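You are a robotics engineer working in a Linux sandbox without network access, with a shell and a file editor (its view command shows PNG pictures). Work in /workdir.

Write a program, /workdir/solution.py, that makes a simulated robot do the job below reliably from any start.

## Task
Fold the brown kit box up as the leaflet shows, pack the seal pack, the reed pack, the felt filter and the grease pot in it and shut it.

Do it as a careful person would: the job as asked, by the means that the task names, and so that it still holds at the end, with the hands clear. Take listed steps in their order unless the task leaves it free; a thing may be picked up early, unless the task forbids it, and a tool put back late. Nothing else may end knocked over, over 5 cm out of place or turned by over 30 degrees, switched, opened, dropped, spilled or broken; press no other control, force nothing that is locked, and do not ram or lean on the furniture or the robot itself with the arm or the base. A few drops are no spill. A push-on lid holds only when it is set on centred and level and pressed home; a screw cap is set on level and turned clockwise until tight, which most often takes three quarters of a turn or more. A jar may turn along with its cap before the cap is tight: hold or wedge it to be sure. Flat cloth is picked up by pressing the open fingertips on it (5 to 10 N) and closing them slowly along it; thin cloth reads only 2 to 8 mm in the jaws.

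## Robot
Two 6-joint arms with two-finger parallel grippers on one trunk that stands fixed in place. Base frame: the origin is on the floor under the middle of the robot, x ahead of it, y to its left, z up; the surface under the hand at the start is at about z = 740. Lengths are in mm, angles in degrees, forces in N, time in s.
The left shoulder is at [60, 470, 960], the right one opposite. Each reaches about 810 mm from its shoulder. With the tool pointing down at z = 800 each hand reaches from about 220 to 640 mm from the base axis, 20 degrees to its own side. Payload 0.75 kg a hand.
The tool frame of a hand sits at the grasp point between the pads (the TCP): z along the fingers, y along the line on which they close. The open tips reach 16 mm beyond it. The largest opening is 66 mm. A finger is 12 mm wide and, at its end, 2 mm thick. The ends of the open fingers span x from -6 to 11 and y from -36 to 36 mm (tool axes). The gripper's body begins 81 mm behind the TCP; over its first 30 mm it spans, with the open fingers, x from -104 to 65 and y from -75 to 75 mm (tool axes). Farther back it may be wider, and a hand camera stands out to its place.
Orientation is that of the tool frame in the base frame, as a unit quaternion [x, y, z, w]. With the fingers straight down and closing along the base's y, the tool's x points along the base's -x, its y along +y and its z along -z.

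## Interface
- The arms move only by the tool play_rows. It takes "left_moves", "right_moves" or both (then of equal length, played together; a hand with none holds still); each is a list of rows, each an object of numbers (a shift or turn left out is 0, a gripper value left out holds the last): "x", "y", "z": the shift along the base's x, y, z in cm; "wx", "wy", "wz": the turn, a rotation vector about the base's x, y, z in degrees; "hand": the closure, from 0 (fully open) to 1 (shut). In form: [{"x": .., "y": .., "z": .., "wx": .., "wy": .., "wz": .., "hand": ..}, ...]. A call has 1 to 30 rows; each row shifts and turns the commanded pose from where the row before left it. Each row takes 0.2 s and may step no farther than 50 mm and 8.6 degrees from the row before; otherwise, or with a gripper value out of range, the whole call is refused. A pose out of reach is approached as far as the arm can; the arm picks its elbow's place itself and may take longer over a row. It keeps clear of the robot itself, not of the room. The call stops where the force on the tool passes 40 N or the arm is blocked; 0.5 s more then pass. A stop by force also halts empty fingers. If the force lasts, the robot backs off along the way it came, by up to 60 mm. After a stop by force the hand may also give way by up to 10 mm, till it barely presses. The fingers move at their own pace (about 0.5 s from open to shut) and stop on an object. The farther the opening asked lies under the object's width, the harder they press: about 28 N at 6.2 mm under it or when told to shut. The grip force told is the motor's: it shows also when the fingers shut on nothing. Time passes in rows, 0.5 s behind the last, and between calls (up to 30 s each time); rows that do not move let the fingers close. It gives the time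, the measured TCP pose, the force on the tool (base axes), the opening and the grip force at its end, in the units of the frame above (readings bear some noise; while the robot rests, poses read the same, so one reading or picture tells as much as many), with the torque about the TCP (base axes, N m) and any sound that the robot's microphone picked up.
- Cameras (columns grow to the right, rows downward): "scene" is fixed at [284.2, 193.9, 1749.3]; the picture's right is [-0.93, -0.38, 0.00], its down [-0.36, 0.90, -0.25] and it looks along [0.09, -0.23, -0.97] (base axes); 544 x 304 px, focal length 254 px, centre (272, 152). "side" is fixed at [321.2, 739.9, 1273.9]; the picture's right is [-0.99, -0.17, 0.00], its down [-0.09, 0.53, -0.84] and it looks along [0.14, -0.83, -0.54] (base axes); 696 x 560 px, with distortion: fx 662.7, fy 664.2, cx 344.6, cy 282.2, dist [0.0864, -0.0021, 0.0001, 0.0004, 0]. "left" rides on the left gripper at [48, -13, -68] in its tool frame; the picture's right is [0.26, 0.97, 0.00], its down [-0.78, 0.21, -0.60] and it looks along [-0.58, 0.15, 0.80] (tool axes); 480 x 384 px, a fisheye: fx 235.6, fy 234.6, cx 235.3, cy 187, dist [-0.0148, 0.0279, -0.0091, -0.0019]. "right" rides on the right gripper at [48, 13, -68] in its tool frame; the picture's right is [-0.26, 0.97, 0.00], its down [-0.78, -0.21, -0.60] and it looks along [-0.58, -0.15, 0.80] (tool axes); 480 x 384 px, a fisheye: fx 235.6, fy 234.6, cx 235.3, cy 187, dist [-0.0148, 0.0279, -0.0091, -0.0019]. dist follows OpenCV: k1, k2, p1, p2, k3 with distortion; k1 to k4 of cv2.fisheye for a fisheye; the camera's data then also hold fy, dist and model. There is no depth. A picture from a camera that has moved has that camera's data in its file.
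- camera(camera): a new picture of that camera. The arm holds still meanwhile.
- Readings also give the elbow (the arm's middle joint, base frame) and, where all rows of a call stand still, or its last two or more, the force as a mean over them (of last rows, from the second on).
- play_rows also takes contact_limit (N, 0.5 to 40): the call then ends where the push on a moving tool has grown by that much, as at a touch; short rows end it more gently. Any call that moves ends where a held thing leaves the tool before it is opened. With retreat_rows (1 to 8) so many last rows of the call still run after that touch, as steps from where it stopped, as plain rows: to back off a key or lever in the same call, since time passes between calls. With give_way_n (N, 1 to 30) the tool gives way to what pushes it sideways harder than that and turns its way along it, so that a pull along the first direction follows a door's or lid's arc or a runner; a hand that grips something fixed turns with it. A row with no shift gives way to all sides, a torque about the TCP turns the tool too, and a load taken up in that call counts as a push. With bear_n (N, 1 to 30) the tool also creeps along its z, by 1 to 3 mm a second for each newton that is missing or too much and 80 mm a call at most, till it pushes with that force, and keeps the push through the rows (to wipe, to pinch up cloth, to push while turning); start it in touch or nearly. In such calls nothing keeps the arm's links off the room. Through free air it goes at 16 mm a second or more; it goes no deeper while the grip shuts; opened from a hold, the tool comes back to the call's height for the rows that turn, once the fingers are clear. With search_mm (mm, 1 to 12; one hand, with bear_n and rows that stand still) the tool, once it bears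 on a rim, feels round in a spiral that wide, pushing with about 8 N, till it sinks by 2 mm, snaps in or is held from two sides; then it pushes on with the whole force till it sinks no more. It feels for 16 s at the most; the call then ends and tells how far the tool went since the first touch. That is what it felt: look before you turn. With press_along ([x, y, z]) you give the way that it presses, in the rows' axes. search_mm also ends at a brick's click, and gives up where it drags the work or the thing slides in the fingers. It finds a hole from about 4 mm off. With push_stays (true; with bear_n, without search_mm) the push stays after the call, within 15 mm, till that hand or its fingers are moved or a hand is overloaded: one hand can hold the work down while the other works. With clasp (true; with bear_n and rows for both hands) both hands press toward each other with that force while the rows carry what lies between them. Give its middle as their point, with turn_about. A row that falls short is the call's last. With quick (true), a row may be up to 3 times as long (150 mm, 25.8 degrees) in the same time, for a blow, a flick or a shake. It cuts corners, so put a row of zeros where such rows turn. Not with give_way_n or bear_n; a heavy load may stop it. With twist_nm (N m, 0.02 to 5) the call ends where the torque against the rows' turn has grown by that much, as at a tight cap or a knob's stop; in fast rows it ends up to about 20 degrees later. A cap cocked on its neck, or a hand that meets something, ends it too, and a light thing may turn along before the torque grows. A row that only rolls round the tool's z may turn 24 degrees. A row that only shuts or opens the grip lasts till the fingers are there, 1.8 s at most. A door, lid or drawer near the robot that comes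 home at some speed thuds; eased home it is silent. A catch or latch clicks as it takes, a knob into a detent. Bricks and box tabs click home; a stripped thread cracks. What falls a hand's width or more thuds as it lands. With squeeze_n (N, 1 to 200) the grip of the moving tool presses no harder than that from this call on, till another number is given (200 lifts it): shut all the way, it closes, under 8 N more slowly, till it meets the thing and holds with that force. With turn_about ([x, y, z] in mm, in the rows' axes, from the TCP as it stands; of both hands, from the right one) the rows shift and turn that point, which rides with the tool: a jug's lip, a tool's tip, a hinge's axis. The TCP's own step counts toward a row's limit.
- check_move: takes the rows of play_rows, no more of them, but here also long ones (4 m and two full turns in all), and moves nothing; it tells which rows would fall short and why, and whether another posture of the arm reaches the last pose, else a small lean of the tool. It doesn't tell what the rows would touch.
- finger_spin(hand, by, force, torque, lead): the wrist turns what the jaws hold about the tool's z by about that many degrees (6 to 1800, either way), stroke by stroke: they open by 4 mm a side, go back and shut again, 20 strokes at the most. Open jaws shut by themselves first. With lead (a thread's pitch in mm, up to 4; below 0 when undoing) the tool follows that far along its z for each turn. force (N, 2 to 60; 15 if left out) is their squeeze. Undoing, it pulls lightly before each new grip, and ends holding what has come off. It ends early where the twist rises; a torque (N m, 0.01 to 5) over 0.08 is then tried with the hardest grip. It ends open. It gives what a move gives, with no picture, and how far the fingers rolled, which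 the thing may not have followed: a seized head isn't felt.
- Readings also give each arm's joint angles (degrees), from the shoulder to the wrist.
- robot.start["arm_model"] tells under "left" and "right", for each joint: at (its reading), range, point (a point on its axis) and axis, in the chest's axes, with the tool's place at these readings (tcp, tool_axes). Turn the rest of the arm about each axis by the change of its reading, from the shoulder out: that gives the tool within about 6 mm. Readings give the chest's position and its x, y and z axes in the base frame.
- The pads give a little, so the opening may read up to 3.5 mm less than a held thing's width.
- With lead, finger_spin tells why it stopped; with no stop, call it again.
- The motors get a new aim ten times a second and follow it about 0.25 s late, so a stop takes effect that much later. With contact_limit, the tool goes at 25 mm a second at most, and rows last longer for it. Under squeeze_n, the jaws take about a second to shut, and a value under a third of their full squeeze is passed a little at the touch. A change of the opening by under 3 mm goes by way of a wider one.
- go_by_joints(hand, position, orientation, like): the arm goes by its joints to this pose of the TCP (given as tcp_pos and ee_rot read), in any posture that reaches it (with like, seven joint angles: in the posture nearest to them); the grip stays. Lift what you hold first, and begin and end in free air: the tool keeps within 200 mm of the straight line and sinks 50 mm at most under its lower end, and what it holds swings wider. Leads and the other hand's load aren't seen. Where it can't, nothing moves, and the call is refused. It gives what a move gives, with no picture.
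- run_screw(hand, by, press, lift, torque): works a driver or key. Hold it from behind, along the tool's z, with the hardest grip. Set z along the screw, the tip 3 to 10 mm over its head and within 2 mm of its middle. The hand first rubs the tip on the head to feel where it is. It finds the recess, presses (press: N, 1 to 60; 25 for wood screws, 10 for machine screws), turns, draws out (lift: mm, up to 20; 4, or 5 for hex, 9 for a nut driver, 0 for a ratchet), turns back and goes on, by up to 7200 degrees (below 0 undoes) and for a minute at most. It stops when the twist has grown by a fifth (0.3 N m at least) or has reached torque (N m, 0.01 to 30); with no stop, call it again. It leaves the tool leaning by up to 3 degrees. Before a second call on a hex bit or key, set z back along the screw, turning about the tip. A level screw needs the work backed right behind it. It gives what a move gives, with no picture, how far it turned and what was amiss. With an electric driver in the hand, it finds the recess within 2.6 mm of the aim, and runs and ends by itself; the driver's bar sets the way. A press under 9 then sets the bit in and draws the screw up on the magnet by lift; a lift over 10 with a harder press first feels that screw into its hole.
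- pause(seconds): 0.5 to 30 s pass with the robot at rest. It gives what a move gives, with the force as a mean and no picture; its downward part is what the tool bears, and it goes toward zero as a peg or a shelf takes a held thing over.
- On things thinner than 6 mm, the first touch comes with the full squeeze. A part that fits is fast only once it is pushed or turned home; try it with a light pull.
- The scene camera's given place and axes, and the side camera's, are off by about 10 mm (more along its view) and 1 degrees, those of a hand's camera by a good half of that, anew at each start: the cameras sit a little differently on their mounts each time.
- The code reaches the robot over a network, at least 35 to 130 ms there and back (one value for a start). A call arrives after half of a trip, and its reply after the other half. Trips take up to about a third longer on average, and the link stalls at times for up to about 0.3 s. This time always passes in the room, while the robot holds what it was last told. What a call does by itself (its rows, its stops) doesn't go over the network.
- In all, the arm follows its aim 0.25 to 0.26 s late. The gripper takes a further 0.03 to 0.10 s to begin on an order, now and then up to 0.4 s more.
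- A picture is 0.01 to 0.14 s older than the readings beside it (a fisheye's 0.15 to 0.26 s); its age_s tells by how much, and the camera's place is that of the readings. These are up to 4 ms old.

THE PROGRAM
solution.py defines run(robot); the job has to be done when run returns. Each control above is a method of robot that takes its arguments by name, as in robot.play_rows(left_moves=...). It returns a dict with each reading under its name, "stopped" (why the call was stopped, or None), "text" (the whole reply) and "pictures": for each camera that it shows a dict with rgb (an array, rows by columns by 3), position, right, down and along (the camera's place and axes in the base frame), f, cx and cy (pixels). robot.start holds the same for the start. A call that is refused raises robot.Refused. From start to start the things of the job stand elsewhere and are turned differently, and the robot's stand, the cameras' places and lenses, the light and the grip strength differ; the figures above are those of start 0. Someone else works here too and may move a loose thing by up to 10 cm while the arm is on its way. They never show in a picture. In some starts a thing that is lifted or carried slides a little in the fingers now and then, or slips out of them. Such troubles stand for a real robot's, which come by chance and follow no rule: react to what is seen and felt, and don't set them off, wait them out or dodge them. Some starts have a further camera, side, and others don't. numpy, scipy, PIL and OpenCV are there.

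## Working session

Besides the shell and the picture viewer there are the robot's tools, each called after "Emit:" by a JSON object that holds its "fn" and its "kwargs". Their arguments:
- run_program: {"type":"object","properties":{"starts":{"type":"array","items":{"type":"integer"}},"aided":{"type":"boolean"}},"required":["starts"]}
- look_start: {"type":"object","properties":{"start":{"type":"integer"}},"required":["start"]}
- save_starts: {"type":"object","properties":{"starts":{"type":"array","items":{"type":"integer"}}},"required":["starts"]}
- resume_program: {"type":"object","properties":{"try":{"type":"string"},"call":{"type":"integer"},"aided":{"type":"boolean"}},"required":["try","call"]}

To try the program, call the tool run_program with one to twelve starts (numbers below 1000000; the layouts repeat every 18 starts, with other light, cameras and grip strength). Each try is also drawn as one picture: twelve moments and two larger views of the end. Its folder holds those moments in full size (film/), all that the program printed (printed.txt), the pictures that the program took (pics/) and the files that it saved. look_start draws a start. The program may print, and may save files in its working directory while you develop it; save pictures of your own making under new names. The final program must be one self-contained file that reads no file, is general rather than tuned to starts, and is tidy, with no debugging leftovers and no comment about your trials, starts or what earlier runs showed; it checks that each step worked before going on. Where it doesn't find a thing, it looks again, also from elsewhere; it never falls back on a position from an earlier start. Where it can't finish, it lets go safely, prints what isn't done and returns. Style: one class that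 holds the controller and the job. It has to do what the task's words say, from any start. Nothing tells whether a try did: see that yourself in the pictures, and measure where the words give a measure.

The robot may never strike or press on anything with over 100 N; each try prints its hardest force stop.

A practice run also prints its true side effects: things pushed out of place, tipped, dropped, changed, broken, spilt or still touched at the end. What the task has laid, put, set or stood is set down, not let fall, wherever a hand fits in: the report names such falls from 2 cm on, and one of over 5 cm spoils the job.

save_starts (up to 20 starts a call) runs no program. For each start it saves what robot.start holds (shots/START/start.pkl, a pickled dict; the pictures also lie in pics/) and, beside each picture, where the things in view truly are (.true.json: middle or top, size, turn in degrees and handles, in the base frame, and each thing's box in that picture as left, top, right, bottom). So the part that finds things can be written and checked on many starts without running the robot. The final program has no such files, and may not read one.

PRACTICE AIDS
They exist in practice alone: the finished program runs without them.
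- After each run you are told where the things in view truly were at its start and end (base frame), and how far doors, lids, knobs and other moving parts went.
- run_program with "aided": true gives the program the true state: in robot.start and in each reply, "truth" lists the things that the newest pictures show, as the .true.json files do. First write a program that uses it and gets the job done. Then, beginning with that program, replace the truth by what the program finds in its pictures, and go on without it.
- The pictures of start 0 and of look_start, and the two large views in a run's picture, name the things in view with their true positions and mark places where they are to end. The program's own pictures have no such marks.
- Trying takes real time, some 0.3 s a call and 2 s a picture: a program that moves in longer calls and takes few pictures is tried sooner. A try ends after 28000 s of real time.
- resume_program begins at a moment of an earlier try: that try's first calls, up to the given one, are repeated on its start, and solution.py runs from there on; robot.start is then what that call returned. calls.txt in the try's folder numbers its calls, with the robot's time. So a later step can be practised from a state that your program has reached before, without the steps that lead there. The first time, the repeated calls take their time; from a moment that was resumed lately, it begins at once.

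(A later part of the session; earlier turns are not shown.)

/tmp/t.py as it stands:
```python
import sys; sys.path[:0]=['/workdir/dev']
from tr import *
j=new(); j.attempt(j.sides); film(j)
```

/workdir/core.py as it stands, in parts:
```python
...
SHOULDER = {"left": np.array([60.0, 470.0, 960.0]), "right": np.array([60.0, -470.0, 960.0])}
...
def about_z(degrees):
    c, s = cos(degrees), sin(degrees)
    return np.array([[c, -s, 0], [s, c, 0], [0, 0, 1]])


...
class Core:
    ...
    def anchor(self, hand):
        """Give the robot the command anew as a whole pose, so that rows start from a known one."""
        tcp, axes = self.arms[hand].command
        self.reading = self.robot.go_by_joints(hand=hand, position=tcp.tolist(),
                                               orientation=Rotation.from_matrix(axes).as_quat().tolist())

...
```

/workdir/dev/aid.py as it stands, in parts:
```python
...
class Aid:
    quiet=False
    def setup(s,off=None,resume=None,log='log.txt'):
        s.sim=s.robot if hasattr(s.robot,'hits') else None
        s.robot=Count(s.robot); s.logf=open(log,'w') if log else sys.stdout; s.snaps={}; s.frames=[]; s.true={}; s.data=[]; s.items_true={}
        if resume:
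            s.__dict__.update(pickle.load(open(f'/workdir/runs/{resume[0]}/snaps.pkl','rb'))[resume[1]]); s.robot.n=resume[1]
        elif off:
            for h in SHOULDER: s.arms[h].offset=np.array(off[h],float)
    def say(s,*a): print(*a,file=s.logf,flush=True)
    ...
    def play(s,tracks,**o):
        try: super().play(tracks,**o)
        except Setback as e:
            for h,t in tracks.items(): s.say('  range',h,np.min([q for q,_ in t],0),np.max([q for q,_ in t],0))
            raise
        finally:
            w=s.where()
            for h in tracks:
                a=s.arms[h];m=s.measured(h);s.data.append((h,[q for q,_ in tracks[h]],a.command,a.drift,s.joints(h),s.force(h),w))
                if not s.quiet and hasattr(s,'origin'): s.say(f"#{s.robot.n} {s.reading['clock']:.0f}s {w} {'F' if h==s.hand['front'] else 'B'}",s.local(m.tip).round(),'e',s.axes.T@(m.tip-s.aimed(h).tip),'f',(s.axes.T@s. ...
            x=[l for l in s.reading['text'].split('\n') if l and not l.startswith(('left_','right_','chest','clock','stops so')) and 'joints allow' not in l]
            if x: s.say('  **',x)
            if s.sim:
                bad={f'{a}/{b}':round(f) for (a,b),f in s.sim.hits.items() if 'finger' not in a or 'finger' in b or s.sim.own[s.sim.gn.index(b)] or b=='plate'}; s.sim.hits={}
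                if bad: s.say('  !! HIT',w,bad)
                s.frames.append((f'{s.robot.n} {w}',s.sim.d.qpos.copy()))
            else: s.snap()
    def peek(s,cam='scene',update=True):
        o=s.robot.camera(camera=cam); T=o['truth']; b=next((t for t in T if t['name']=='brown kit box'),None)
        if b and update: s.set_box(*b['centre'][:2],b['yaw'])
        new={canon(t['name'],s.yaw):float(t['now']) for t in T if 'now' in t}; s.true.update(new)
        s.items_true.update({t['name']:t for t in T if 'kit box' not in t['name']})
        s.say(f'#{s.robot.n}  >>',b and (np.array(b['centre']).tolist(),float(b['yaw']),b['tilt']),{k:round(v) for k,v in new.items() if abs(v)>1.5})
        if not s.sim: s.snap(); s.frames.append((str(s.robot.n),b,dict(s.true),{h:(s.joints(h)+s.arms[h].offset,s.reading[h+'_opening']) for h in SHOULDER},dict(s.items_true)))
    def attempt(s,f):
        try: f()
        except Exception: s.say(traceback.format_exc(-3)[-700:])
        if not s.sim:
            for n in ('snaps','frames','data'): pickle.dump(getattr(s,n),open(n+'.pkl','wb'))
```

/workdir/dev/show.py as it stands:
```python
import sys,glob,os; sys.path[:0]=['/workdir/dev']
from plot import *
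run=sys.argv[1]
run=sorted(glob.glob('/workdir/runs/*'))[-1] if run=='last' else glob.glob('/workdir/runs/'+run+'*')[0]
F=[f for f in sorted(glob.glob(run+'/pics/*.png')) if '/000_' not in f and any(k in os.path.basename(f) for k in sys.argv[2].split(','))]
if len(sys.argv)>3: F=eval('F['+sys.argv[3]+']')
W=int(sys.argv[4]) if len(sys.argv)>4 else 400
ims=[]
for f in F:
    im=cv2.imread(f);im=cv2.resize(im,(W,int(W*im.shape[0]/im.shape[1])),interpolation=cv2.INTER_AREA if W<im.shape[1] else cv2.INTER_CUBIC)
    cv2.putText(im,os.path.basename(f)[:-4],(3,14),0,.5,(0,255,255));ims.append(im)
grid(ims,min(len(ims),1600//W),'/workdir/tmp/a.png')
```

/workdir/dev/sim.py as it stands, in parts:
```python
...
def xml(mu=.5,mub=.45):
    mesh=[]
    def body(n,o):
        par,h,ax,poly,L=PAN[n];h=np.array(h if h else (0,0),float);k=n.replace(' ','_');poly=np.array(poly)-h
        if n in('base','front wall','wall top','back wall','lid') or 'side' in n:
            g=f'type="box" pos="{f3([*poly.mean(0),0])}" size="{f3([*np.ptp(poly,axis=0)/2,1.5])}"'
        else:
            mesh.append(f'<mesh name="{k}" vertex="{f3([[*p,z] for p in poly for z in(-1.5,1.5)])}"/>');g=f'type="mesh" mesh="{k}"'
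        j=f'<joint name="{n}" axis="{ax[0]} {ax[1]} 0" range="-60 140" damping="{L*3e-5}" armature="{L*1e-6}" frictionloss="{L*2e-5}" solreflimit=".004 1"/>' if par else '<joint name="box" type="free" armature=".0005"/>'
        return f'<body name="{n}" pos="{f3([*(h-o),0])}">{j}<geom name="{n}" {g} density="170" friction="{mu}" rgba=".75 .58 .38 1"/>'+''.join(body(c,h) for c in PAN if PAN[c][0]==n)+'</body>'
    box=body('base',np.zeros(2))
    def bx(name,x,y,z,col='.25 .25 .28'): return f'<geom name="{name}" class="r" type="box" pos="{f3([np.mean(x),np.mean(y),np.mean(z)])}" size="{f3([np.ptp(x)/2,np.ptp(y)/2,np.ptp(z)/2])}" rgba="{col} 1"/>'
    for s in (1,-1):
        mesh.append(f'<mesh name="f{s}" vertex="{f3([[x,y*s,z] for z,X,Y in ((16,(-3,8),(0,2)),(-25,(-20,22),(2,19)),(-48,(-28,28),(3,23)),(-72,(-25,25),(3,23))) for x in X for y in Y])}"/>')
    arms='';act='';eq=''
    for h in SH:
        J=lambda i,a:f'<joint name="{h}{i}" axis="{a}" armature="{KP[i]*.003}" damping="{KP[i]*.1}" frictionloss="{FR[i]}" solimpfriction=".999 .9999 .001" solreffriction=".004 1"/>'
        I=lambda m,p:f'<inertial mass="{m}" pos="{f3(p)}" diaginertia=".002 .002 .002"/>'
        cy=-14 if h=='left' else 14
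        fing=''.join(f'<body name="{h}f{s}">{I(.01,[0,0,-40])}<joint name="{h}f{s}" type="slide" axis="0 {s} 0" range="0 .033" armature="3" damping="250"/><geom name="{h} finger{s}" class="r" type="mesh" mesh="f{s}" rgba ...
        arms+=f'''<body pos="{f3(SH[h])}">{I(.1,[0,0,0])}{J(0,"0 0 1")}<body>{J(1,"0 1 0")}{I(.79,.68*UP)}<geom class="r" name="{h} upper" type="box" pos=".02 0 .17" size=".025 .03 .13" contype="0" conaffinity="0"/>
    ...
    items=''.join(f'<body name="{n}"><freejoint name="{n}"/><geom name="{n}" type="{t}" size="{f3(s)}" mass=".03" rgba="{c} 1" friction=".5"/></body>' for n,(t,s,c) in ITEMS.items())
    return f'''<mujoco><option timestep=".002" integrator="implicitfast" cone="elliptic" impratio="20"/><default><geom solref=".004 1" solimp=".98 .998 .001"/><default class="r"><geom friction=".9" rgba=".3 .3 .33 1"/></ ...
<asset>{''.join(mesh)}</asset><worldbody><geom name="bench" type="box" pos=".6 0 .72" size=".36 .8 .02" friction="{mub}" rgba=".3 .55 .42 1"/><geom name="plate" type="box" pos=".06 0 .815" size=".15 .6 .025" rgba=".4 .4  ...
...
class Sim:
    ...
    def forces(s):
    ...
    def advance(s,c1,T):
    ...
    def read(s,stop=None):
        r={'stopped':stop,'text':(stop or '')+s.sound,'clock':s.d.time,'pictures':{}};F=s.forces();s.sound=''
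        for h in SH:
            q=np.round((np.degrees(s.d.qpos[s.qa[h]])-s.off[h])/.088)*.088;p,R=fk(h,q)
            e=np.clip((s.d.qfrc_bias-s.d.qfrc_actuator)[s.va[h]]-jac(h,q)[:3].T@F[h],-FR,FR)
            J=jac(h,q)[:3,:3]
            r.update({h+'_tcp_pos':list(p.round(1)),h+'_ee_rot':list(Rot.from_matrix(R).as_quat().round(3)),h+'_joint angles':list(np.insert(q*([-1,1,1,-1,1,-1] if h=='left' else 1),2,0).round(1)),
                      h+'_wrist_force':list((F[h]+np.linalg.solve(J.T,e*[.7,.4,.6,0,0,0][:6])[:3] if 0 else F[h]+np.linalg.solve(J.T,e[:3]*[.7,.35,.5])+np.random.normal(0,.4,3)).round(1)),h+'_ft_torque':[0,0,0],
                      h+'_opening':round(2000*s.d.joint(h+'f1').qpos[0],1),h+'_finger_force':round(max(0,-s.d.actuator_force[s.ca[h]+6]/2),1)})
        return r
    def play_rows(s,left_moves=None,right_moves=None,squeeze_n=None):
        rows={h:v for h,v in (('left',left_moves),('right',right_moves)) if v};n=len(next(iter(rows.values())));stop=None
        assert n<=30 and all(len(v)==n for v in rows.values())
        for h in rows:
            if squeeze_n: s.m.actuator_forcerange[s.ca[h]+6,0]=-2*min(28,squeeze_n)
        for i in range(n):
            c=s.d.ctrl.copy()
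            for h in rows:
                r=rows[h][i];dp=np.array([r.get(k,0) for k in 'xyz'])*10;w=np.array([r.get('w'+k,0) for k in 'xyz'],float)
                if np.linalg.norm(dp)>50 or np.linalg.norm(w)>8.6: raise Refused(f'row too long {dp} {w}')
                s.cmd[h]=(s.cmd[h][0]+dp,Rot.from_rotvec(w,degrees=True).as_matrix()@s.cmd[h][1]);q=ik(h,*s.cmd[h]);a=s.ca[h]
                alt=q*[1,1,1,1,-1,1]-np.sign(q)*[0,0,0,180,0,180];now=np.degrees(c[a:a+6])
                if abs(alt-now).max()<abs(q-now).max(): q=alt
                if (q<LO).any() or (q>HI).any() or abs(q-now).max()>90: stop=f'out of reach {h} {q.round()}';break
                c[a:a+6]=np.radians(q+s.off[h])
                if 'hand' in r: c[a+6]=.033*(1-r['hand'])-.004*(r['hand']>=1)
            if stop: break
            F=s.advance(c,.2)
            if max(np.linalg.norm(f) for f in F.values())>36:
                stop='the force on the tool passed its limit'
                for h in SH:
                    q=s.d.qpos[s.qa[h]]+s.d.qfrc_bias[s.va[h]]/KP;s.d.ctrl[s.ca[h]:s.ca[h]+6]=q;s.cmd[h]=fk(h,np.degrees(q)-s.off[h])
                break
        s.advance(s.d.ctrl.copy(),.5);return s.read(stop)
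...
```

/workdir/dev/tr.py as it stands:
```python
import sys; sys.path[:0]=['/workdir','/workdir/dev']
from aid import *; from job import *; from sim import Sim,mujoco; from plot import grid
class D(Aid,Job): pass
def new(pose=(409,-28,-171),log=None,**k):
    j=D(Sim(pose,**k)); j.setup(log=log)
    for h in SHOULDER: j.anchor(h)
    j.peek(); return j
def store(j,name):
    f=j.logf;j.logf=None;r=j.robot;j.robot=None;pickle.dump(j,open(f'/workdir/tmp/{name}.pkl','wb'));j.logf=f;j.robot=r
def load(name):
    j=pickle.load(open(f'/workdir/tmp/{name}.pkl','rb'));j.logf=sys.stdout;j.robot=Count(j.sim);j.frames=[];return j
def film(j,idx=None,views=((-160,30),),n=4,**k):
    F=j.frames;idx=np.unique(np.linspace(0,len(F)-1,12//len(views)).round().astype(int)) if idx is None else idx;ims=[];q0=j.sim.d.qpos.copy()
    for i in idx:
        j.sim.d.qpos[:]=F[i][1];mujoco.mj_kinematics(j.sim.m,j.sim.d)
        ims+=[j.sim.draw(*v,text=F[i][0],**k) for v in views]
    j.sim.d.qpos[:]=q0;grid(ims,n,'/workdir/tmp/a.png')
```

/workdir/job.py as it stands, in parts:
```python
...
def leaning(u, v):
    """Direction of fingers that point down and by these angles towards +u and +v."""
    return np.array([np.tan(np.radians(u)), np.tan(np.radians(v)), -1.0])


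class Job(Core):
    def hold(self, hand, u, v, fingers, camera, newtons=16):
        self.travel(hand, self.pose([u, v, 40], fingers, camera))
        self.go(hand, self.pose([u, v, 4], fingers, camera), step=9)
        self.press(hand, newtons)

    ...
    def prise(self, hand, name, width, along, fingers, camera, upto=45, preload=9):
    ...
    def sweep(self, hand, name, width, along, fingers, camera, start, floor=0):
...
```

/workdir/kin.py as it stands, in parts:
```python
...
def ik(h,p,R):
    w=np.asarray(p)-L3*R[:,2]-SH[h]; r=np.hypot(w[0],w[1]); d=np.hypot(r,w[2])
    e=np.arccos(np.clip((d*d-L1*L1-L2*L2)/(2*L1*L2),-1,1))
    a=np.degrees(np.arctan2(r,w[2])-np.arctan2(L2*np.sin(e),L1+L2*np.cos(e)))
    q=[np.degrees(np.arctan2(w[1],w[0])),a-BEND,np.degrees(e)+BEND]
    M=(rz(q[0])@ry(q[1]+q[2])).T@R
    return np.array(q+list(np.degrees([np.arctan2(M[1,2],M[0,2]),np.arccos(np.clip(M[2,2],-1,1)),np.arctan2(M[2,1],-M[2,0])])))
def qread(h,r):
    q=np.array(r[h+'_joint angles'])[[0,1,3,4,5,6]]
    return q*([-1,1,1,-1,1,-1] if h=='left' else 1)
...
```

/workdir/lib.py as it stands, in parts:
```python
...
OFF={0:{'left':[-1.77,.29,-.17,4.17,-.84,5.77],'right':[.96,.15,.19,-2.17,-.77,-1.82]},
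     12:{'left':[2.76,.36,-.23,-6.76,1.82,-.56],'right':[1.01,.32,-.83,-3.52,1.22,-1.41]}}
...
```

```bash
cd /workdir && python3 - <<'E'
s=open('dev/sim.py').read()
s=s.replace("if max(np.linalg.norm(f) for f in F.values())>36:","if max(np.linalg.norm(f) for f in F.values())>36 and max(np.linalg.norm(f) for f in s.advance(c,.06).values())>36:")
s=s.replace("round(2000*s.d.joint(h+'f1').qpos[0],1)","round(max(0,2000*s.d.joint(h+'f1').qpos[0]),1)")
open('dev/sim.py','w').write(s)
E
time python3 /tmp/t.py
```

```text
#3  >> ([409.0, -28.0, 741.5], -171.0, 0) {}
#4 8s travel:19 B [-0. -9. 87.] e [-0.4  0.6 -2.6] f [-8.  8.  7.] g0
#5 9s travel:20 B [-1. -9. 37.] e [-0.7  0.9 -3.1] f [1. 0. 3.] g0
#6 11s hold:12 B [  0. -10.   6.] e [ 0.5 -0.4  1.7] f [-10.  10.  13.] g0
#7 12s press:269 B [  2. -12.   6.] e [ 1.9 -1.9  6. ] f [-12.  12.  18.] g0
#8 13s press:269 B [  3. -13.   6.] e [ 3.  -3.   8.4] f [-12.  13.  21.] g0
#9 19s travel:19 F [119. -32.  85.] e [-0.7 -0.7 -5.3] f [-10. -12.   6.] g66
#10 21s travel:20 F [119. -33.  24.] e [-1.3 -1.2 -5.2] f [0. 2. 4.] g66
  range left [ -36.2   59.5   51.   -31.1   51.7 -128.4] [ -36.2   61.9   51.3  -30.3   53.4 -127.1]
#11 22s prise:27 F [119. -32.   7.] e [0. 0. 0.] f [ 0. -0.  0.] g66
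  ** ['the force on the tool passed its limit']
Traceback (most recent call last):
  File "/workdir/core.py", line 231, in move
    self.play(tracks, **options)
    ~~~~~~~~~^^^^^^^^^^^^^^^^^^^
  File "/workdir/dev/aid.py", line 31, in play
    try: super().play(tracks,**o)
         ~~~~~~~~~~~~^^^^^^^^^^^^
  File "/workdir/core.py", line 217, in play
    raise Setback(f"a move was stopped: {self.reading['stopped']}")
core.Setback: a move was stopped: the force on the tool passed its limit

real	0m3.481s
user	0m3.469s
sys	0m0.115s
```

View /workdir/tmp/a.png

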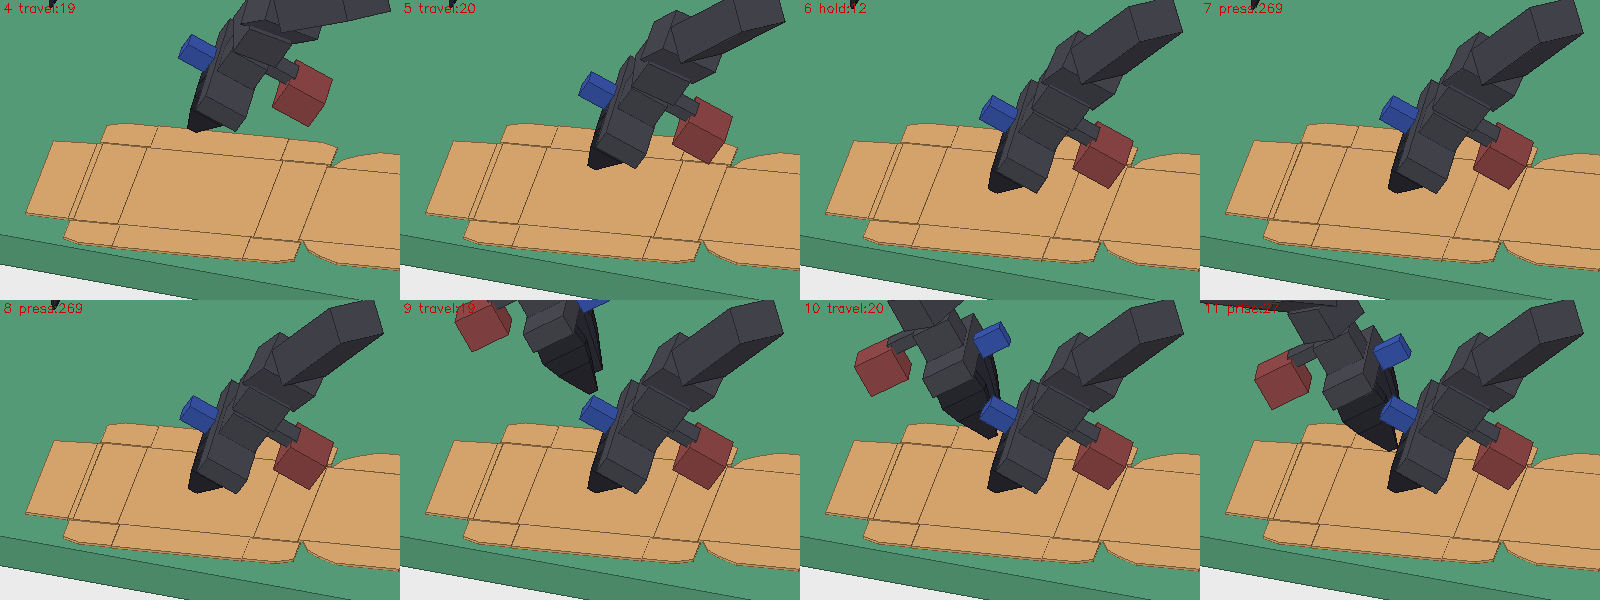

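```bash
cd /workdir && python3 - <<'E'
s=open('dev/aid.py').read()
s=s.replace("f'g{m.gap:.0f}')","f'g{m.gap:.0f}',*([s.axes.T@s.sim.forces()[h].round()] if s.sim and s.verbose else []))").replace("    quiet=False","    quiet=False; verbose=False")
open('dev/aid.py','w').write(s)
s=open('dev/sim.py').read()
s=s.replace("stop='the force on the tool passed its limit'","stop=f'the force on the tool passed its limit {F}'")
open('dev/sim.py','w').write(s)
E
sed -i 's/j=new();/j=new(); j.verbose=1;/' /tmp/t.py; python3 /tmp/t.py | head -14
```

```text
#3  >> ([409.0, -28.0, 741.5], -171.0, 0) {}
#4 8s travel:19 B [-0. -9. 87.] e [-0.4  0.6 -2.6] f [-8.  9.  6.] g0 [0. 0. 0.]
#5 9s travel:20 B [-1. -9. 37.] e [-0.7  0.9 -3.1] f [ 1. -1.  3.] g0 [0. 0. 0.]
#6 11s hold:12 B [  0. -10.   6.] e [ 0.5 -0.4  1.7] f [-10.  10.  14.] g0 [-2.3  1.7  6. ]
#7 12s press:269 B [  2. -12.   6.] e [ 1.6 -1.9  5.7] f [-11.  12.  19.] g0 [-3.6  3.5 10. ]
#8 13s press:269 B [  3. -12.   5.] e [ 2.5 -2.4  7.5] f [-12.  13.  21.] g0 [-4.7  4.3 13. ]
#9 19s travel:19 F [119. -32.  85.] e [-0.7 -0.7 -5.3] f [-11. -12.   7.] g66 [0. 0. 0.]
#10 21s travel:20 F [119. -33.  24.] e [-1.3 -1.2 -5.2] f [1. 2. 4.] g66 [0. 0. 0.]
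  range left [ -36.2   59.5   51.   -31.1   51.7 -128.4] [ -36.2   61.9   51.3  -30.3   53.4 -127.1]
#11 22s prise:27 F [119. -32.   7.] e [0. 0. 0.] f [ 0.  0. -0.] g66 [0. 0. 0.]
  ** ["the force on the tool passed its limit {'left': array([-23.3,  26.4,  39.1]), 'right': array([-1.5, -1.3,  9.9])}"]
Traceback (most recent call last):
  File "/workdir/core.py", line 231, in move
    self.play(tracks, **options)
```

```bash
cd /workdir && python3 - <<'E'
s=open('dev/sim.py').read()
s=s.replace("if max(np.linalg.norm(f) for f in F.values())>36 and max(np.linalg.norm(f) for f in s.advance(c,.06).values())>36:","if max(np.linalg.norm(f) for f in F.values())>36 and all(max(np.linalg.norm(f) for f in s.advance(c,.02).values())>36 for _ in range(5)):")
s=s.replace('<geom solref=".004 1" solimp=".98 .998 .001"/>','<geom solref=".006 1" solimp=".97 .995 .001"/>').replace("KP[i]*.003","KP[i]*.0015").replace("KP[i]*.1}","KP[i]*.07}")
open('dev/sim.py','w').write(s)
E
python3 /tmp/t.py
```

```text
#3  >> ([409.0, -28.0, 741.5], -171.0, 0) {}
#4 8s travel:19 B [-0. -9. 87.] e [-0.4  0.6 -2.6] f [-8.  9.  6.] g0 [0. 0. 0.]
#5 9s travel:20 B [-1. -9. 36.] e [-0.9  1.1 -4.1] f [ 1. -1.  3.] g0 [0. 0. 0.]
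#6 11s hold:12 B [  1. -10.   6.] e [ 0.9 -0.4  1.8] f [-9. 11. 13.] g0 [-2.3  1.7  5. ]
#7 12s press:269 B [  2. -12.   6.] e [ 1.9 -1.9  5.8] f [-11.  12.  17.] g0 [-3.6  3.5 10. ]
#8 13s press:269 B [  3. -13.   5.] e [ 2.7 -2.7  7.2] f [-11.  12.  20.] g0 [-4.7  4.3 12. ]
#9 19s travel:19 F [119. -32.  85.] e [-0.7 -0.7 -5.3] f [-10. -12.   6.] g66 [0. 0. 0.]
#10 21s travel:20 F [119. -33.  24.] e [-1.3 -1.2 -5.2] f [2. 3. 2.] g66 [0. 0. 0.]
#11 22s prise:27 F [119. -32.   7.] e [-0.7 -0.1 -1. ] f [-12. -16.  14.] g66 [-2.5 -3.4  5. ]
floor 1.9586482274253285
#12 24s prise:31 F [105. -30.  11.] e [1.7 1.2 5. ] f [ 9. 11. -8.] g66 [0. 0. 0.]
#13 25s prise:33 F [103. -30.  19.] e [0.9 1.4 4.3] f [ 9. 11. -8.] g66 [0. 0. 0.]
#14  >> ([412.4, -23.5, 741.5], -171.2, 0) {}
#15 28s prise:33 F [ 91. -31.  44.] e [-0.4  1.   3.2] f [ 8. 11. -7.] g66 [0. 0. 0.]
#16  >> ([412.4, -23.5, 741.5], -171.2, 0) {}
#17 30s sweep:42 F [121. -47.   9.] e [-0.5 -0.8 -4. ] f [-10. -11.   8.] g66 [0. 0. 0.]
#18  >> ([412.4, -23.5, 741.5], -171.2, 0) {}
#19 35s sweep:44 F [ 26. -45.  38.] e [-0.1  1.3  4.1] f [ 4.  6. -3.] g66 [0. 0. 0.]
#20  >> ([412.4, -23.5, 741.5], -171.2, 0) {}
#22 52s sweep:47 F [ 91. -46.  97.] e [0.9 0.1 3.4] f [-1. -0. -2.] g66 [0. 0. 0.]
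#23  >> ([412.4, -23.5, 741.5], -171.2, 0) {}
#24 56s travel:19 F [-120.  -31.   91.] e [-0.4  0.3  0.9] f [ 4. 10. -7.] g66 [0. 0. 0.]
  range left [ -59.7   27.6   99.8  -37.5   19.6 -131. ] [ -59.7   35.6  100.8  -26.5   27.3 -119. ]
#25 57s travel:20 F [-122.  -30.   41.] e [0. 0. 0.] f [-0. -0.  3.] g66 [ 0.2 -1.   3. ]
  ** ["the force on the tool passed its limit {'left': array([-5.2, 29.9, 40.3]), 'right': array([-0. , -0.1,  8.8])}"]
  !! HIT travel:20 {'left rail/plate': 40}
Traceback (most recent call last):
  File "/workdir/core.py", line 231, in move
    self.play(tracks, **options)
    ~~~~~~~~~^^^^^^^^^^^^^^^^^^^
  File "/workdir/dev/aid.py", line 31, in play
    try: super().play(tracks,**o)
         ~~~~~~~~~~~~^^^^^^^^^^^^
  File "/workdir/core.py", line 217, in play
    raise Setback(f"a move was stopped: {self.reading['stopped']}")
core.Setback: a move was stopped: the force on the tool passed its limit {'left': array([-5.2, 29.9, 40.3]), 'right': array([-0. , -0.1,  8.8])}
```

```bash
cd /workdir && cat > solution.py <<'E'
import sys; sys.path[:0]=['/workdir','/workdir/dev']
from aid import *; from job import *
class D(Aid,Job): pass
def run(robot):
    j=D(robot); j.setup(OFF[12])
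    def f():
        for h in SHOULDER: j.anchor(h)
        j.peek()
        F,B=j.hand['front'],j.hand['back'];s=1
        j.hold(B, 0, -10, leaning(8, -30), [0, -1, 0]); j.peek()
        fingers = about_z(-6*s) @ leaning(-s * (8 if s > 0 else 2), 30)
        camera = about_z(-6*s) @ [0, 1, 0]
        floor = j.prise(F, "far side", 53, -35, fingers, camera)
        j.sweep(F, "far side", 53, -50, fingers, camera, 19, floor)
    j.attempt(f)
E
cat > L <<'E'
#!/bin/bash
cat $(ls -d /workdir/runs/* | tail -1)/log.txt
E
chmod +x L
```

```text
(no output)
```

Emit:
{"fn": "run_program", "kwargs": {"starts": [12], "aided": true}}

```text
start 12: the program ran to its end; ended at 7 s after 4 calls; force stops 0; side effects: none; picture: runs/021_start12/film.png
truly, at the start (base frame, mm): brown kit box middle [409.0, -28.0, 741.0], turned -171.0 degrees; seal pack middle [495.0, 354.0, 750.0], turned -125.0 degrees; brown kit box inside top [409.0, -30.0, 743.0], turned -171.0 degrees; reed pack middle [653.0, 356.0, 749.0], turned -38.0 degrees; felt filter middle [459.0, -431.0, 750.0], turned 19.0 degrees; grease pot middle [387.0, -447.0, 750.0], turned -8.0 degrees; brown kit box inner wall middle [383.0, 137.0, 741.0], turned to -0.0 degrees (shut 90.0, open 0.0); brown kit box wall top middle [388.0, 108.0, 741.0], turned to -0.0 degrees (shut 90.0, open 0.0); brown kit box front wall middle [392.0, 79.0, 741.0], turned to -0.0 degrees (shut 90.0, open 0.0); brown kit box right front ear middle [276.0, 59.0, 741.0], turned to -0.0 degrees (shut 90.0, open 0.0); brown kit box right back ear middle [309.0, -153.0, 741.0], turned to 0.0 degrees (shut 90.0, open 0.0); brown kit box right side middle [292.0, -47.0, 741.0], turned to 0.0 degrees (shut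 90.0, open 0.0); brown kit box left front ear middle [509.0, 96.0, 741.0], turned to -0.0 degrees (shut 90.0, open 0.0); brown kit box right lid wing middle [337.0, -257.0, 741.0], turned to 0.0 degrees (shut 90.0, open 0.0); brown kit box back wall middle [426.0, -135.0, 741.0], turned to -0.0 degrees (shut 90.0, open 0.0); brown kit box lid middle [442.0, -237.0, 741.0], turned to 0.0 degrees (shut 90.0, open 0.0)
truly, at the end (base frame, mm): brown kit box middle [409.0, -28.0, 741.0], turned -171.0 degrees; seal pack middle [495.0, 354.0, 750.0], turned -125.0 degrees; brown kit box inside top [409.0, -30.0, 743.0], turned -171.0 degrees; reed pack middle [653.0, 356.0, 749.0], turned -38.0 degrees; felt filter middle [459.0, -431.0, 750.0], turned 19.0 degrees; grease pot middle [387.0, -447.0, 750.0], turned -8.0 degrees; brown kit box front wall middle [392.0, 79.0, 741.0], turned to -0.0 degrees (shut 90.0, open 0.0); brown kit box back wall middle [426.0, -135.0, 741.0], turned to -0.0 degrees (shut 90.0, open 0.0); brown kit box left side middle [526.0, -10.0, 741.0], turned to 0.0 degrees (shut 90.0, open 0.0); brown kit box right side middle [292.0, -47.0, 741.0], turned to 0.0 degrees (shut 90.0, open 0.0); brown kit box wall top middle [388.0, 108.0, 741.0], turned to -0.0 degrees (shut 90.0, open 0.0); brown kit box left front ear middle [509.0, 96.0, 741.0], turned to -0.0 degrees (shut 90.0, open 0.0); brown kit box right front ear middle [276.0, 59.0, 741.0], turned to -0.0 degrees (shut 90.0, open 0.0); brown kit box left back ear middle [543.0, -116.0, 741.0], turned to 0.0 degrees (shut 90.0, open 0.0); brown kit box right back ear middle [309.0, -153.0, 741.0], turned to 0.0 degrees (shut 90.0, open 0.0); brown kit box inner wall middle [383.0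, 137.0, 741.0], turned to -0.0 degrees (shut 90.0, open 0.0)
truly, parts that move: brown kit box inner wall turns from 90 (shut) to 0 (open) degrees: -0 at the start, -0 to -0 on the way, -0 at the end; brown kit box wall top turns from 90 (shut) to 0 (open) degrees: -0 at the start, -0 to -0 on the way, -0 at the end; brown kit box front wall turns from 90 (shut) to 0 (open) degrees: -0 at the start, -0 to -0 on the way, -0 at the end; brown kit box right front ear turns from 90 (shut) to 0 (open) degrees: -0 at the start, -0 to -0 on the way, -0 at the end; brown kit box right back ear turns from 90 (shut) to 0 (open) degrees: 0 at the start, 0 to 0 on the way, 0 at the end; brown kit box right side turns from 90 (shut) to 0 (open) degrees: 0 at the start, 0 to 0 on the way, 0 at the end; brown kit box left front ear turns from 90 (shut) to 0 (open) degrees: -0 at the start, -0 to -0 on the way, -0 at the end; brown kit box right lid wing turns from 90 (shut) to 0 (open) degrees: 0 at the start, 0 to 0 on the way, 0 at the end
```

```bash
cd /workdir && ./L
```

```text
#3  >> ([409.0, -28.0, 741.0], -171.0, 0) {}
#4 7s travel:19 B [  1. -12.  87.] e [ 0.9 -1.8 -2.5] f [-10.   7.   2.] g0
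Traceback (most recent call last):
  File "/workdir/job.py", line 19, in travel
    self.swing({hand: goal._replace(tip=np.r_[goal.tip[:2], max(goal.tip[2], BENCH + height)])})
    ~~~~~~~~~~^^^^^^^^^^^^^^^^^^^^^^^^^^^^^^^^^^^^^^^^^^^^^^^^^^^^^^^^^^^^^^^^^^^^^^^^^^^^^^^^^^
  File "/workdir/core.py", line 252, in swing
    self.play(tracks)
    ~~~~~~~~~^^^^^^^^
  File "/workdir/dev/aid.py", line 43, in play
    bad={f'{a}/{b}':round(f) for (a,b),f in s.sim.hits.items() if 'finger' not in a or 'finger' in b or s.sim.own[s.sim.gn.index(b)] or b=='plate'}; s.sim.hits={}
                                            ^^^^^^^^^^^^^^^^
AttributeError: 'function' object has no attribute 'items'
```

```bash
cd /workdir && sed -i "s/s.sim=s.robot if hasattr(s.robot,'hits') else None/s.sim=s.robot if type(s.robot).__name__=='Sim' else None/" dev/aid.py
```

```text
(no output)
```

Emit:
{"fn": "run_program", "kwargs": {"starts": [12], "aided": true}}

```text
start 12: the program ran to its end; ended at 58 s after 28 calls; force stops 0; side effects: kit box is still touched; picture: runs/022_start12/film.png
truly, at the start (base frame, mm): brown kit box middle [409.0, -28.0, 741.0], turned -171.0 degrees; seal pack middle [495.0, 354.0, 750.0], turned -125.0 degrees; brown kit box inside top [409.0, -30.0, 743.0], turned -171.0 degrees; reed pack middle [653.0, 356.0, 749.0], turned -38.0 degrees; felt filter middle [459.0, -431.0, 750.0], turned 19.0 degrees; grease pot middle [387.0, -447.0, 750.0], turned -8.0 degrees; brown kit box inner wall middle [383.0, 137.0, 741.0], turned to -0.0 degrees (shut 90.0, open 0.0); brown kit box wall top middle [388.0, 108.0, 741.0], turned to -0.0 degrees (shut 90.0, open 0.0); brown kit box front wall middle [392.0, 79.0, 741.0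], turned to -0.0 degrees (shut 90.0, open 0.0); brown kit box right front ear middle [276.0, 59.0, 741.0], turned to -0.0 degrees (shut 90.0, open 0.0); brown kit box right back ear middle [309.0, -153.0, 741.0], turned to 0.0 degrees (shut 90.0, open 0.0); brown kit box right side middle [292.0, -47.0, 741.0], turned to 0.0 degrees (shut 90.0, open 0.0); brown kit box left front ear middle [509.0, 96.0, 741.0], turned to -0.0 degrees (shut 90.0, open 0.0); brown kit box right lid wing middle [337.0, -257.0, 741.0], turned to 0.0 degrees (shut 90.0, open 0.0); brown kit box back wall middle [426.0, -135.0, 741.0], turned to -0.0 degrees (shut 90.0, open 0.0); brown kit box lid middle [442.0, -237.0, 741.0], turned to 0.0 degrees (shut 90.0, open 0.0)
truly, at the end (base frame, mm): brown kit box middle [410.0, -26.0, 741.0], turned -171.0 degrees; seal pack middle [495.0, 354.0, 750.0], turned -125.0 degrees; brown kit box inside top [411.0, -28.0, 743.0], turned -171.0 degrees; reed pack middle [653.0, 356.0, 749.0], turned -38.0 degrees; felt filter middle [459.0, -431.0, 750.0], turned 19.0 degrees; grease pot middle [387.0, -447.0, 750.0], turned -8.0 degrees; brown kit box front wall middle [393.0, 81.0, 742.0], turned to 0.1 degrees (shut 90.0, open 0.0); brown kit box left side middle [527.0, -8.0, 742.0], turned to 0.9 degrees (shut 90.0, open 0.0); brown kit box back wall middle [428.0, -133.0, 741.0], turned to 0.0 degrees (shut 90.0, open 0.0); brown kit box left front ear middle [510.0, 98.0, 742.0], turned to -0.0 degrees (shut 90.0, open 0.0); brown kit box right side middle [294.0, -45.0, 741.0], turned to 0.0 degrees (shut 90.0, open 0.0); brown kit box wall top middle [389.0, 110.0, 742.0], turned to -0.0 degrees (shut 90.0, open 0.0); brown kit box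 right front ear middle [277.0, 61.0, 742.0], turned to -0.0 degrees (shut 90.0, open 0.0); brown kit box inner wall middle [384.0, 139.0, 742.0], turned to -0.0 degrees (shut 90.0, open 0.0); brown kit box left back ear middle [544.0, -114.0, 742.0], turned to 0.0 degrees (shut 90.0, open 0.0); brown kit box right back ear middle [311.0, -151.0, 742.0], turned to 0.0 degrees (shut 90.0, open 0.0)
truly, parts that move: brown kit box inner wall turns from 90 (shut) to 0 (open) degrees: -0 at the start, -0 to -0 on the way, -0 at the end; brown kit box wall top turns from 90 (shut) to 0 (open) degrees: -0 at the start, -0 to -0 on the way, -0 at the end; brown kit box front wall turns from 90 (shut) to 0 (open) degrees: -0 at the start, -0 to 0.1 on the way, 0.1 at the end; brown kit box right front ear turns from 90 (shut) to 0 (open) degrees: -0 at the start, -0 to -0 on the way, -0 at the end; brown kit box right back ear turns from 90 (shut) to 0 (open) degrees: 0 at the start, 0 to 0 on the way, 0 at the end; brown kit box right side turns from 90 (shut) to 0 (open) degrees: 0 at the start, 0 to 0 on the way, 0 at the end; brown kit box left front ear turns from 90 (shut) to 0 (open) degrees: -0 at the start, -0 to -0 on the way, -0 at the end; brown kit box right lid wing turns from 90 (shut) to 0 (open) degrees: 0 at the start, 0 to 0 on the way, 0 at the end
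```

```bash
cd /workdir && ./L
```

```text
#3  >> ([409.0, -28.0, 741.0], -171.0, 0) {}
#4 7s travel:19 B [  1. -12.  87.] e [ 0.9 -1.8 -2.5] f [-10.   7.   2.] g0
#5 8s travel:20 B [ -1. -10.  38.] e [-1.5  0.3 -2.4] f [ 3. -1.  3.] g0
#6 10s hold:12 B [  2. -13.   8.] e [ 1.5 -3.   3.9] f [-9.  8.  8.] g0
#7 11s press:269 B [  3. -15.   7.] e [ 2.7 -5.  10.1] f [-12.  10.  15.] g0
#8 12s press:269 B [  4. -16.   7.] e [ 3.7 -6.2 13.1] f [-13.  11.  19.] g0
#9 13s press:269 B [  5. -17.   7.] e [ 4.6 -7.2 15.3] f [-12.  10.  18.] g0
#10 14s press:269 B [  5. -18.   7.] e [ 5.  -7.6 16.8] f [-10.   8.  20.] g0
#11  >> ([409.0, -28.0, 741.0], -171.0, 0) {}
#12 20s travel:19 F [121. -30.  88.] e [ 1.   1.8 -1.5] f [-13. -14.   1.] g66
#13 22s travel:20 F [122. -35.  27.] e [ 1.6 -2.9 -2.9] f [3. 3. 3.] g66
#14 24s prise:27 F [121. -33.   6.] e [ 1.1 -1.1 -1.6] f [-11. -13.   3.] g66
#15 24s press:269 F [121. -32.   3.] e [ 1.3 -0.8 -2. ] f [-11. -13.   4.] g66
#16 25s press:269 F [122. -31.   3.] e [2.4 0.3 0.1] f [-12. -14.   6.] g66
floor -1.7358836285021653
#17 27s prise:31 F [112. -33.   5.] e [ 8.9 -1.5  3.1] f [18. 16. -6.] g66
#18 29s prise:33 F [103. -32.   8.] e [ 0.3 -0.4 -2.8] f [11. 13. -6.] g66
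#19  >> ([410.0, -27.0, 741.0], -171.0, 0) {}
#20 32s prise:33 F [ 92. -32.  35.] e [ 0.8 -0.9 -2.3] f [12. 13. -5.] g66
#21  >> ([410.0, -27.0, 741.0], -171.0, 0) {}
#22 34s sweep:42 F [122. -46.   6.] e [ 0.6  0.8 -2.8] f [-11. -11.   5.] g66
#23  >> ([410.0, -27.0, 741.0], -171.0, 0) {}
#24 39s sweep:44 F [ 26. -47.  27.] e [ 0.  -0.4 -3.4] f [ 3.  3. -2.] g66
#25  >> ([410.0, -27.0, 741.0], -171.0, 0) {}
#27 57s sweep:47 F [ 90. -46.  89.] e [ 0.6  0.7 -0.9] f [-1. -1. -6.] g66
#28  >> ([410.0, -26.0, 741.0], -171.0, 0) {}
```

```bash
cd /workdir && cat > /tmp/k.py <<'E'
import sys,glob; sys.path[:0]=['/workdir','/workdir/dev']
from lib import *; import core
np.set_printoptions(precision=2)
S=pickle.load(open('/workdir/runs/011_start12/snaps.pkl','rb'))
for n in range(3,13):
    q,dr,cmd,t,r=S[n];h='right';print(n,r[h+'_tcp_pos'],r[h+'_wrist_force'],r[h+'_ft_torque'],ik(h,*cmd[h])-qread(h,r),qread(h,r))
S=pickle.load(open('/workdir/runs/022_start12/snaps.pkl','rb'))
for n in range(4,21):
    h='right' if n<12 else 'left';r=S[n]['reading'];a=S[n]['arms'][h]
    print(n,r[h+'_tcp_pos'],r[h+'_wrist_force'],r[h+'_ft_torque'],ik(h,*a.command)-qread(h,r),qread(h,r),a.drift.round())
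E
python3 /tmp/k.py; python3 dev/show.py last left 0:2 800
```

```text
3 [376.6, 15.1, 816.5] [-7.3, -9.4, 3.1] [-0.18, 0.15, 0.11] [-0.11 -0.32 -0.57  0.74 -0.84 -0.69] [51.1 41.3 79.7 27.8 38.8 29.4]
4 [375.0, 12.6, 764.7] [-2.9, -3.9, 3.5] [-0.14, 0.16, 0.13] [-0.11 -0.5  -0.46 -0.22 -0.18  0.15] [51.1 46.7 80.8 32.  33.2 24.5]
5 [375.0, 12.8, 763.1] [-8.2, -10.1, 6.1] [-0.14, 0.12, 0.12] [-0.11 -0.34 -0.52 -0.09 -0.47 -0.13] [51.1 46.9 80.7 32.1 33.2 24.5]
6 [375.2, 13.1, 763.0] [-7.1, -10.2, 8.1] [-0.19, 0.2, 0.17] [-0.11 -0.08 -0.6   0.03 -0.75 -0.2 ] [51.1 47.  80.6 32.2 33.2 24.3]
7 [376.8, 15.2, 763.4] [-8.2, -9.5, 9.5] [-0.12, 0.33, 0.16] [-0.11  0.09 -0.61 -0.24 -0.53  0.23] [51.1 47.2 80.4 32.7 32.7 23.6]
8 [378.3, 16.8, 762.9] [-10.5, -12.0, 11.1] [-0.03, 0.16, 0.05] [-0.11  0.25 -0.45  0.19 -0.51 -0.35] [51.1 47.4 80.  32.5 32.4 23.9]
9 [380.1, 18.7, 762.9] [-6.3, -9.3, 12.4] [-0.17, 0.28, 0.22] [-0.11  0.32 -0.12  0.12 -0.78 -0.13] [51.1 47.7 79.4 32.8 32.4 23.4]
10 [380.8, 19.6, 762.9] [-6.5, -9.0, 14.1] [-0.16, 0.33, 0.22] [-0.01  0.6  -0.23 -0.35 -0.75  0.19] [51.  47.8 79.4 33.5 32.1 22.8]
11 [380.9, 19.8, 762.7] [-9.8, -14.3, 16.9] [-0.14, 0.31, 0.2] [-0.01  0.87 -0.19 -0.11 -1.02 -0.09] [51.  47.9 79.3 33.5 32.1 22.8]
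12 [381.2, 20.4, 762.7] [-8.6, -12.0, 15.6] [-0.12, 0.28, 0.16] [-0.01  0.87 -0.09 -0.21 -1.02 -0.09] [51.  47.9 79.2 33.6 32.1 22.8]
4 [414.0, -28.6, 843.6] [-8.7, -8.8, 1.9] [-0.03, 0.12, 0.06] [ 0.14 -0.55 -0.71 -0.21 -0.22  0.59] [ 44.1  35.8  85.9  35.7  37.7 103.7] [ 1.  1. -1.  1. -1.  1.]
5 [412.5, -31.1, 793.1] [2.5, 1.5, 2.9] [-0.05, 0.21, 0.09] [ 0.14 -0.19 -0.08 -0.02 -0.33  0.17] [44.1 40.9 87.4 40.4 32.5 97.5] [ 1.  1.  1.  1. -1. -1.]
6 [415.3, -28.5, 763.1] [-8.0, -9.0, 8.3] [-0.08, 0.19, 0.19] [ 0.04  0.15 -0.6   0.19 -0.45 -0.1 ] [44.2 45.  86.5 44.3 29.4 92.9] [ 1.  1. -1.  1. -1. -1.]
7 [416.9, -26.8, 762.7] [-9.9, -11.7, 15.0] [-0.09, 0.27, 0.22] [ 0.04  0.76 -0.65 -0.36 -0.52  0.42] [44.2 45.3 86.4 45.7 28.9 91.4] [ 1.  1. -1.  1. -1. -1.]
8 [417.6, -25.4, 762.4] [-11.1, -12.6, 18.6] [-0.1, 0.27, 0.23] [ 0.04  0.97 -0.43 -0.28 -0.76  0.28] [44.2 45.5 86.1 46.  28.9 91.1] [ 1.  1. -1.  1. -1. -1.]
9 [418.3, -24.6, 762.4] [-10.2, -11.5, 18.2] [-0.05, 0.34, 0.27] [ 0.04  1.13 -0.39 -0.53 -0.72  0.3 ] [44.2 45.6 86.  46.5 28.7 90.8] [ 1.  1. -1.  1. -1. -1.]
10 [418.9, -24.2, 762.2] [-8.1, -9.6, 20.3] [-0.09, 0.29, 0.18] [ 0.04  1.3  -0.44 -0.68 -0.67  0.51] [44.2 45.7 86.  46.9 28.5 90.3] [ 1.  1. -1.  1. -1. -1.]
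11 [418.9, -24.2, 762.2] [-8.1, -9.6, 20.3] [-0.09, 0.29, 0.18] [ 0.04  1.3  -0.44 -0.68 -0.67  0.51] [44.2 45.7 86.  46.9 28.5 90.3] [ 1.  1. -1.  1. -1. -1.]
12 [516.7, 21.9, 837.8] [-14.9, 11.7, 0.6] [0.01, -0.14, 0.0] [ 0.18 -0.67 -0.28 -0.39 -0.44  0.05] [ -39.    54.4   49.2  -21.3   57.7 -132.1] [ 1.  1. -1. -1. -1. -1.]
13 [514.5, 25.9, 775.4] [3.9, -2.7, 2.7] [0.14, 0.14, -0.11] [-0.12  0.17 -1.07 -0.09  0.63 -0.23] [ -38.7   58.9   52.6  -23.8   50.7 -127.3] [ 1.  1.  1. -1. -1.  1.]
14 [514.8, 24.0, 755.5] [-13.3, 10.6, 2.8] [0.18, 0.14, -0.13] [ 0.08 -0.04 -1.47 -0.49  0.19  0.48] [ -38.9   61.5   51.5  -24.2   49.4 -126.7] [ 1.  1. -1. -1. -1.  1.]
15 [514.8, 23.7, 752.6] [-13.0, 10.6, 3.5] [0.15, 0.13, -0.1] [ 0.08 -0.14 -1.34 -0.48  0.2   0.53] [ -38.9   61.9   51.3  -24.3   49.2 -126.6] [ 1.  1. -1. -1. -1.  1.]
16 [515.4, 23.2, 751.7] [-14.2, 12.2, 6.3] [0.09, 0.02, -0.04] [ 0.08 -0.09 -1.11 -0.46  0.24  0.55] [ -38.9   62.1   51.   -24.4   49.  -126.5] [ 1.  1. -1. -1. -1.  1.]
17 [504.3, 22.7, 754.9] [20.6, -12.9, -6.3] [0.08, 0.01, -0.12] [-0.62 -2.74  0.38 -0.83  0.37  0.26] [ -39.7   59.1   56.8  -25.2   45.5 -125.2] [-1. -1.  1. -1. -1.  1.]
18 [495.6, 20.1, 757.9] [13.1, -10.8, -6.4] [-0.08, -0.21, 0.04] [-0.05 -3.09  0.05 -0.41  0.42 -0.27] [ -40.3   58.3   57.5  -24.9   46.5 -125.8] [-1. -1.  1.  1.  1. -1.]
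19 [495.6, 20.1, 757.9] [13.1, -10.8, -6.4] [-0.08, -0.21, 0.04] [-0.05 -3.09  0.05 -0.41  0.42 -0.27] [ -40.3   58.3   57.5  -24.9   46.5 -125.8] [-1. -1.  1.  1.  1. -1.]
20 [486.3, 20.8, 785.2] [14.0, -11.2, -5.1] [0.17, 0.1, -0.08] [-0.27 -3.13  0.24  0.03 -0.39 -0.45] [ -40.8   53.8   61.1  -24.8   47.3 -126.9] [-1. -1.  1.  1. -1. -1.]
```

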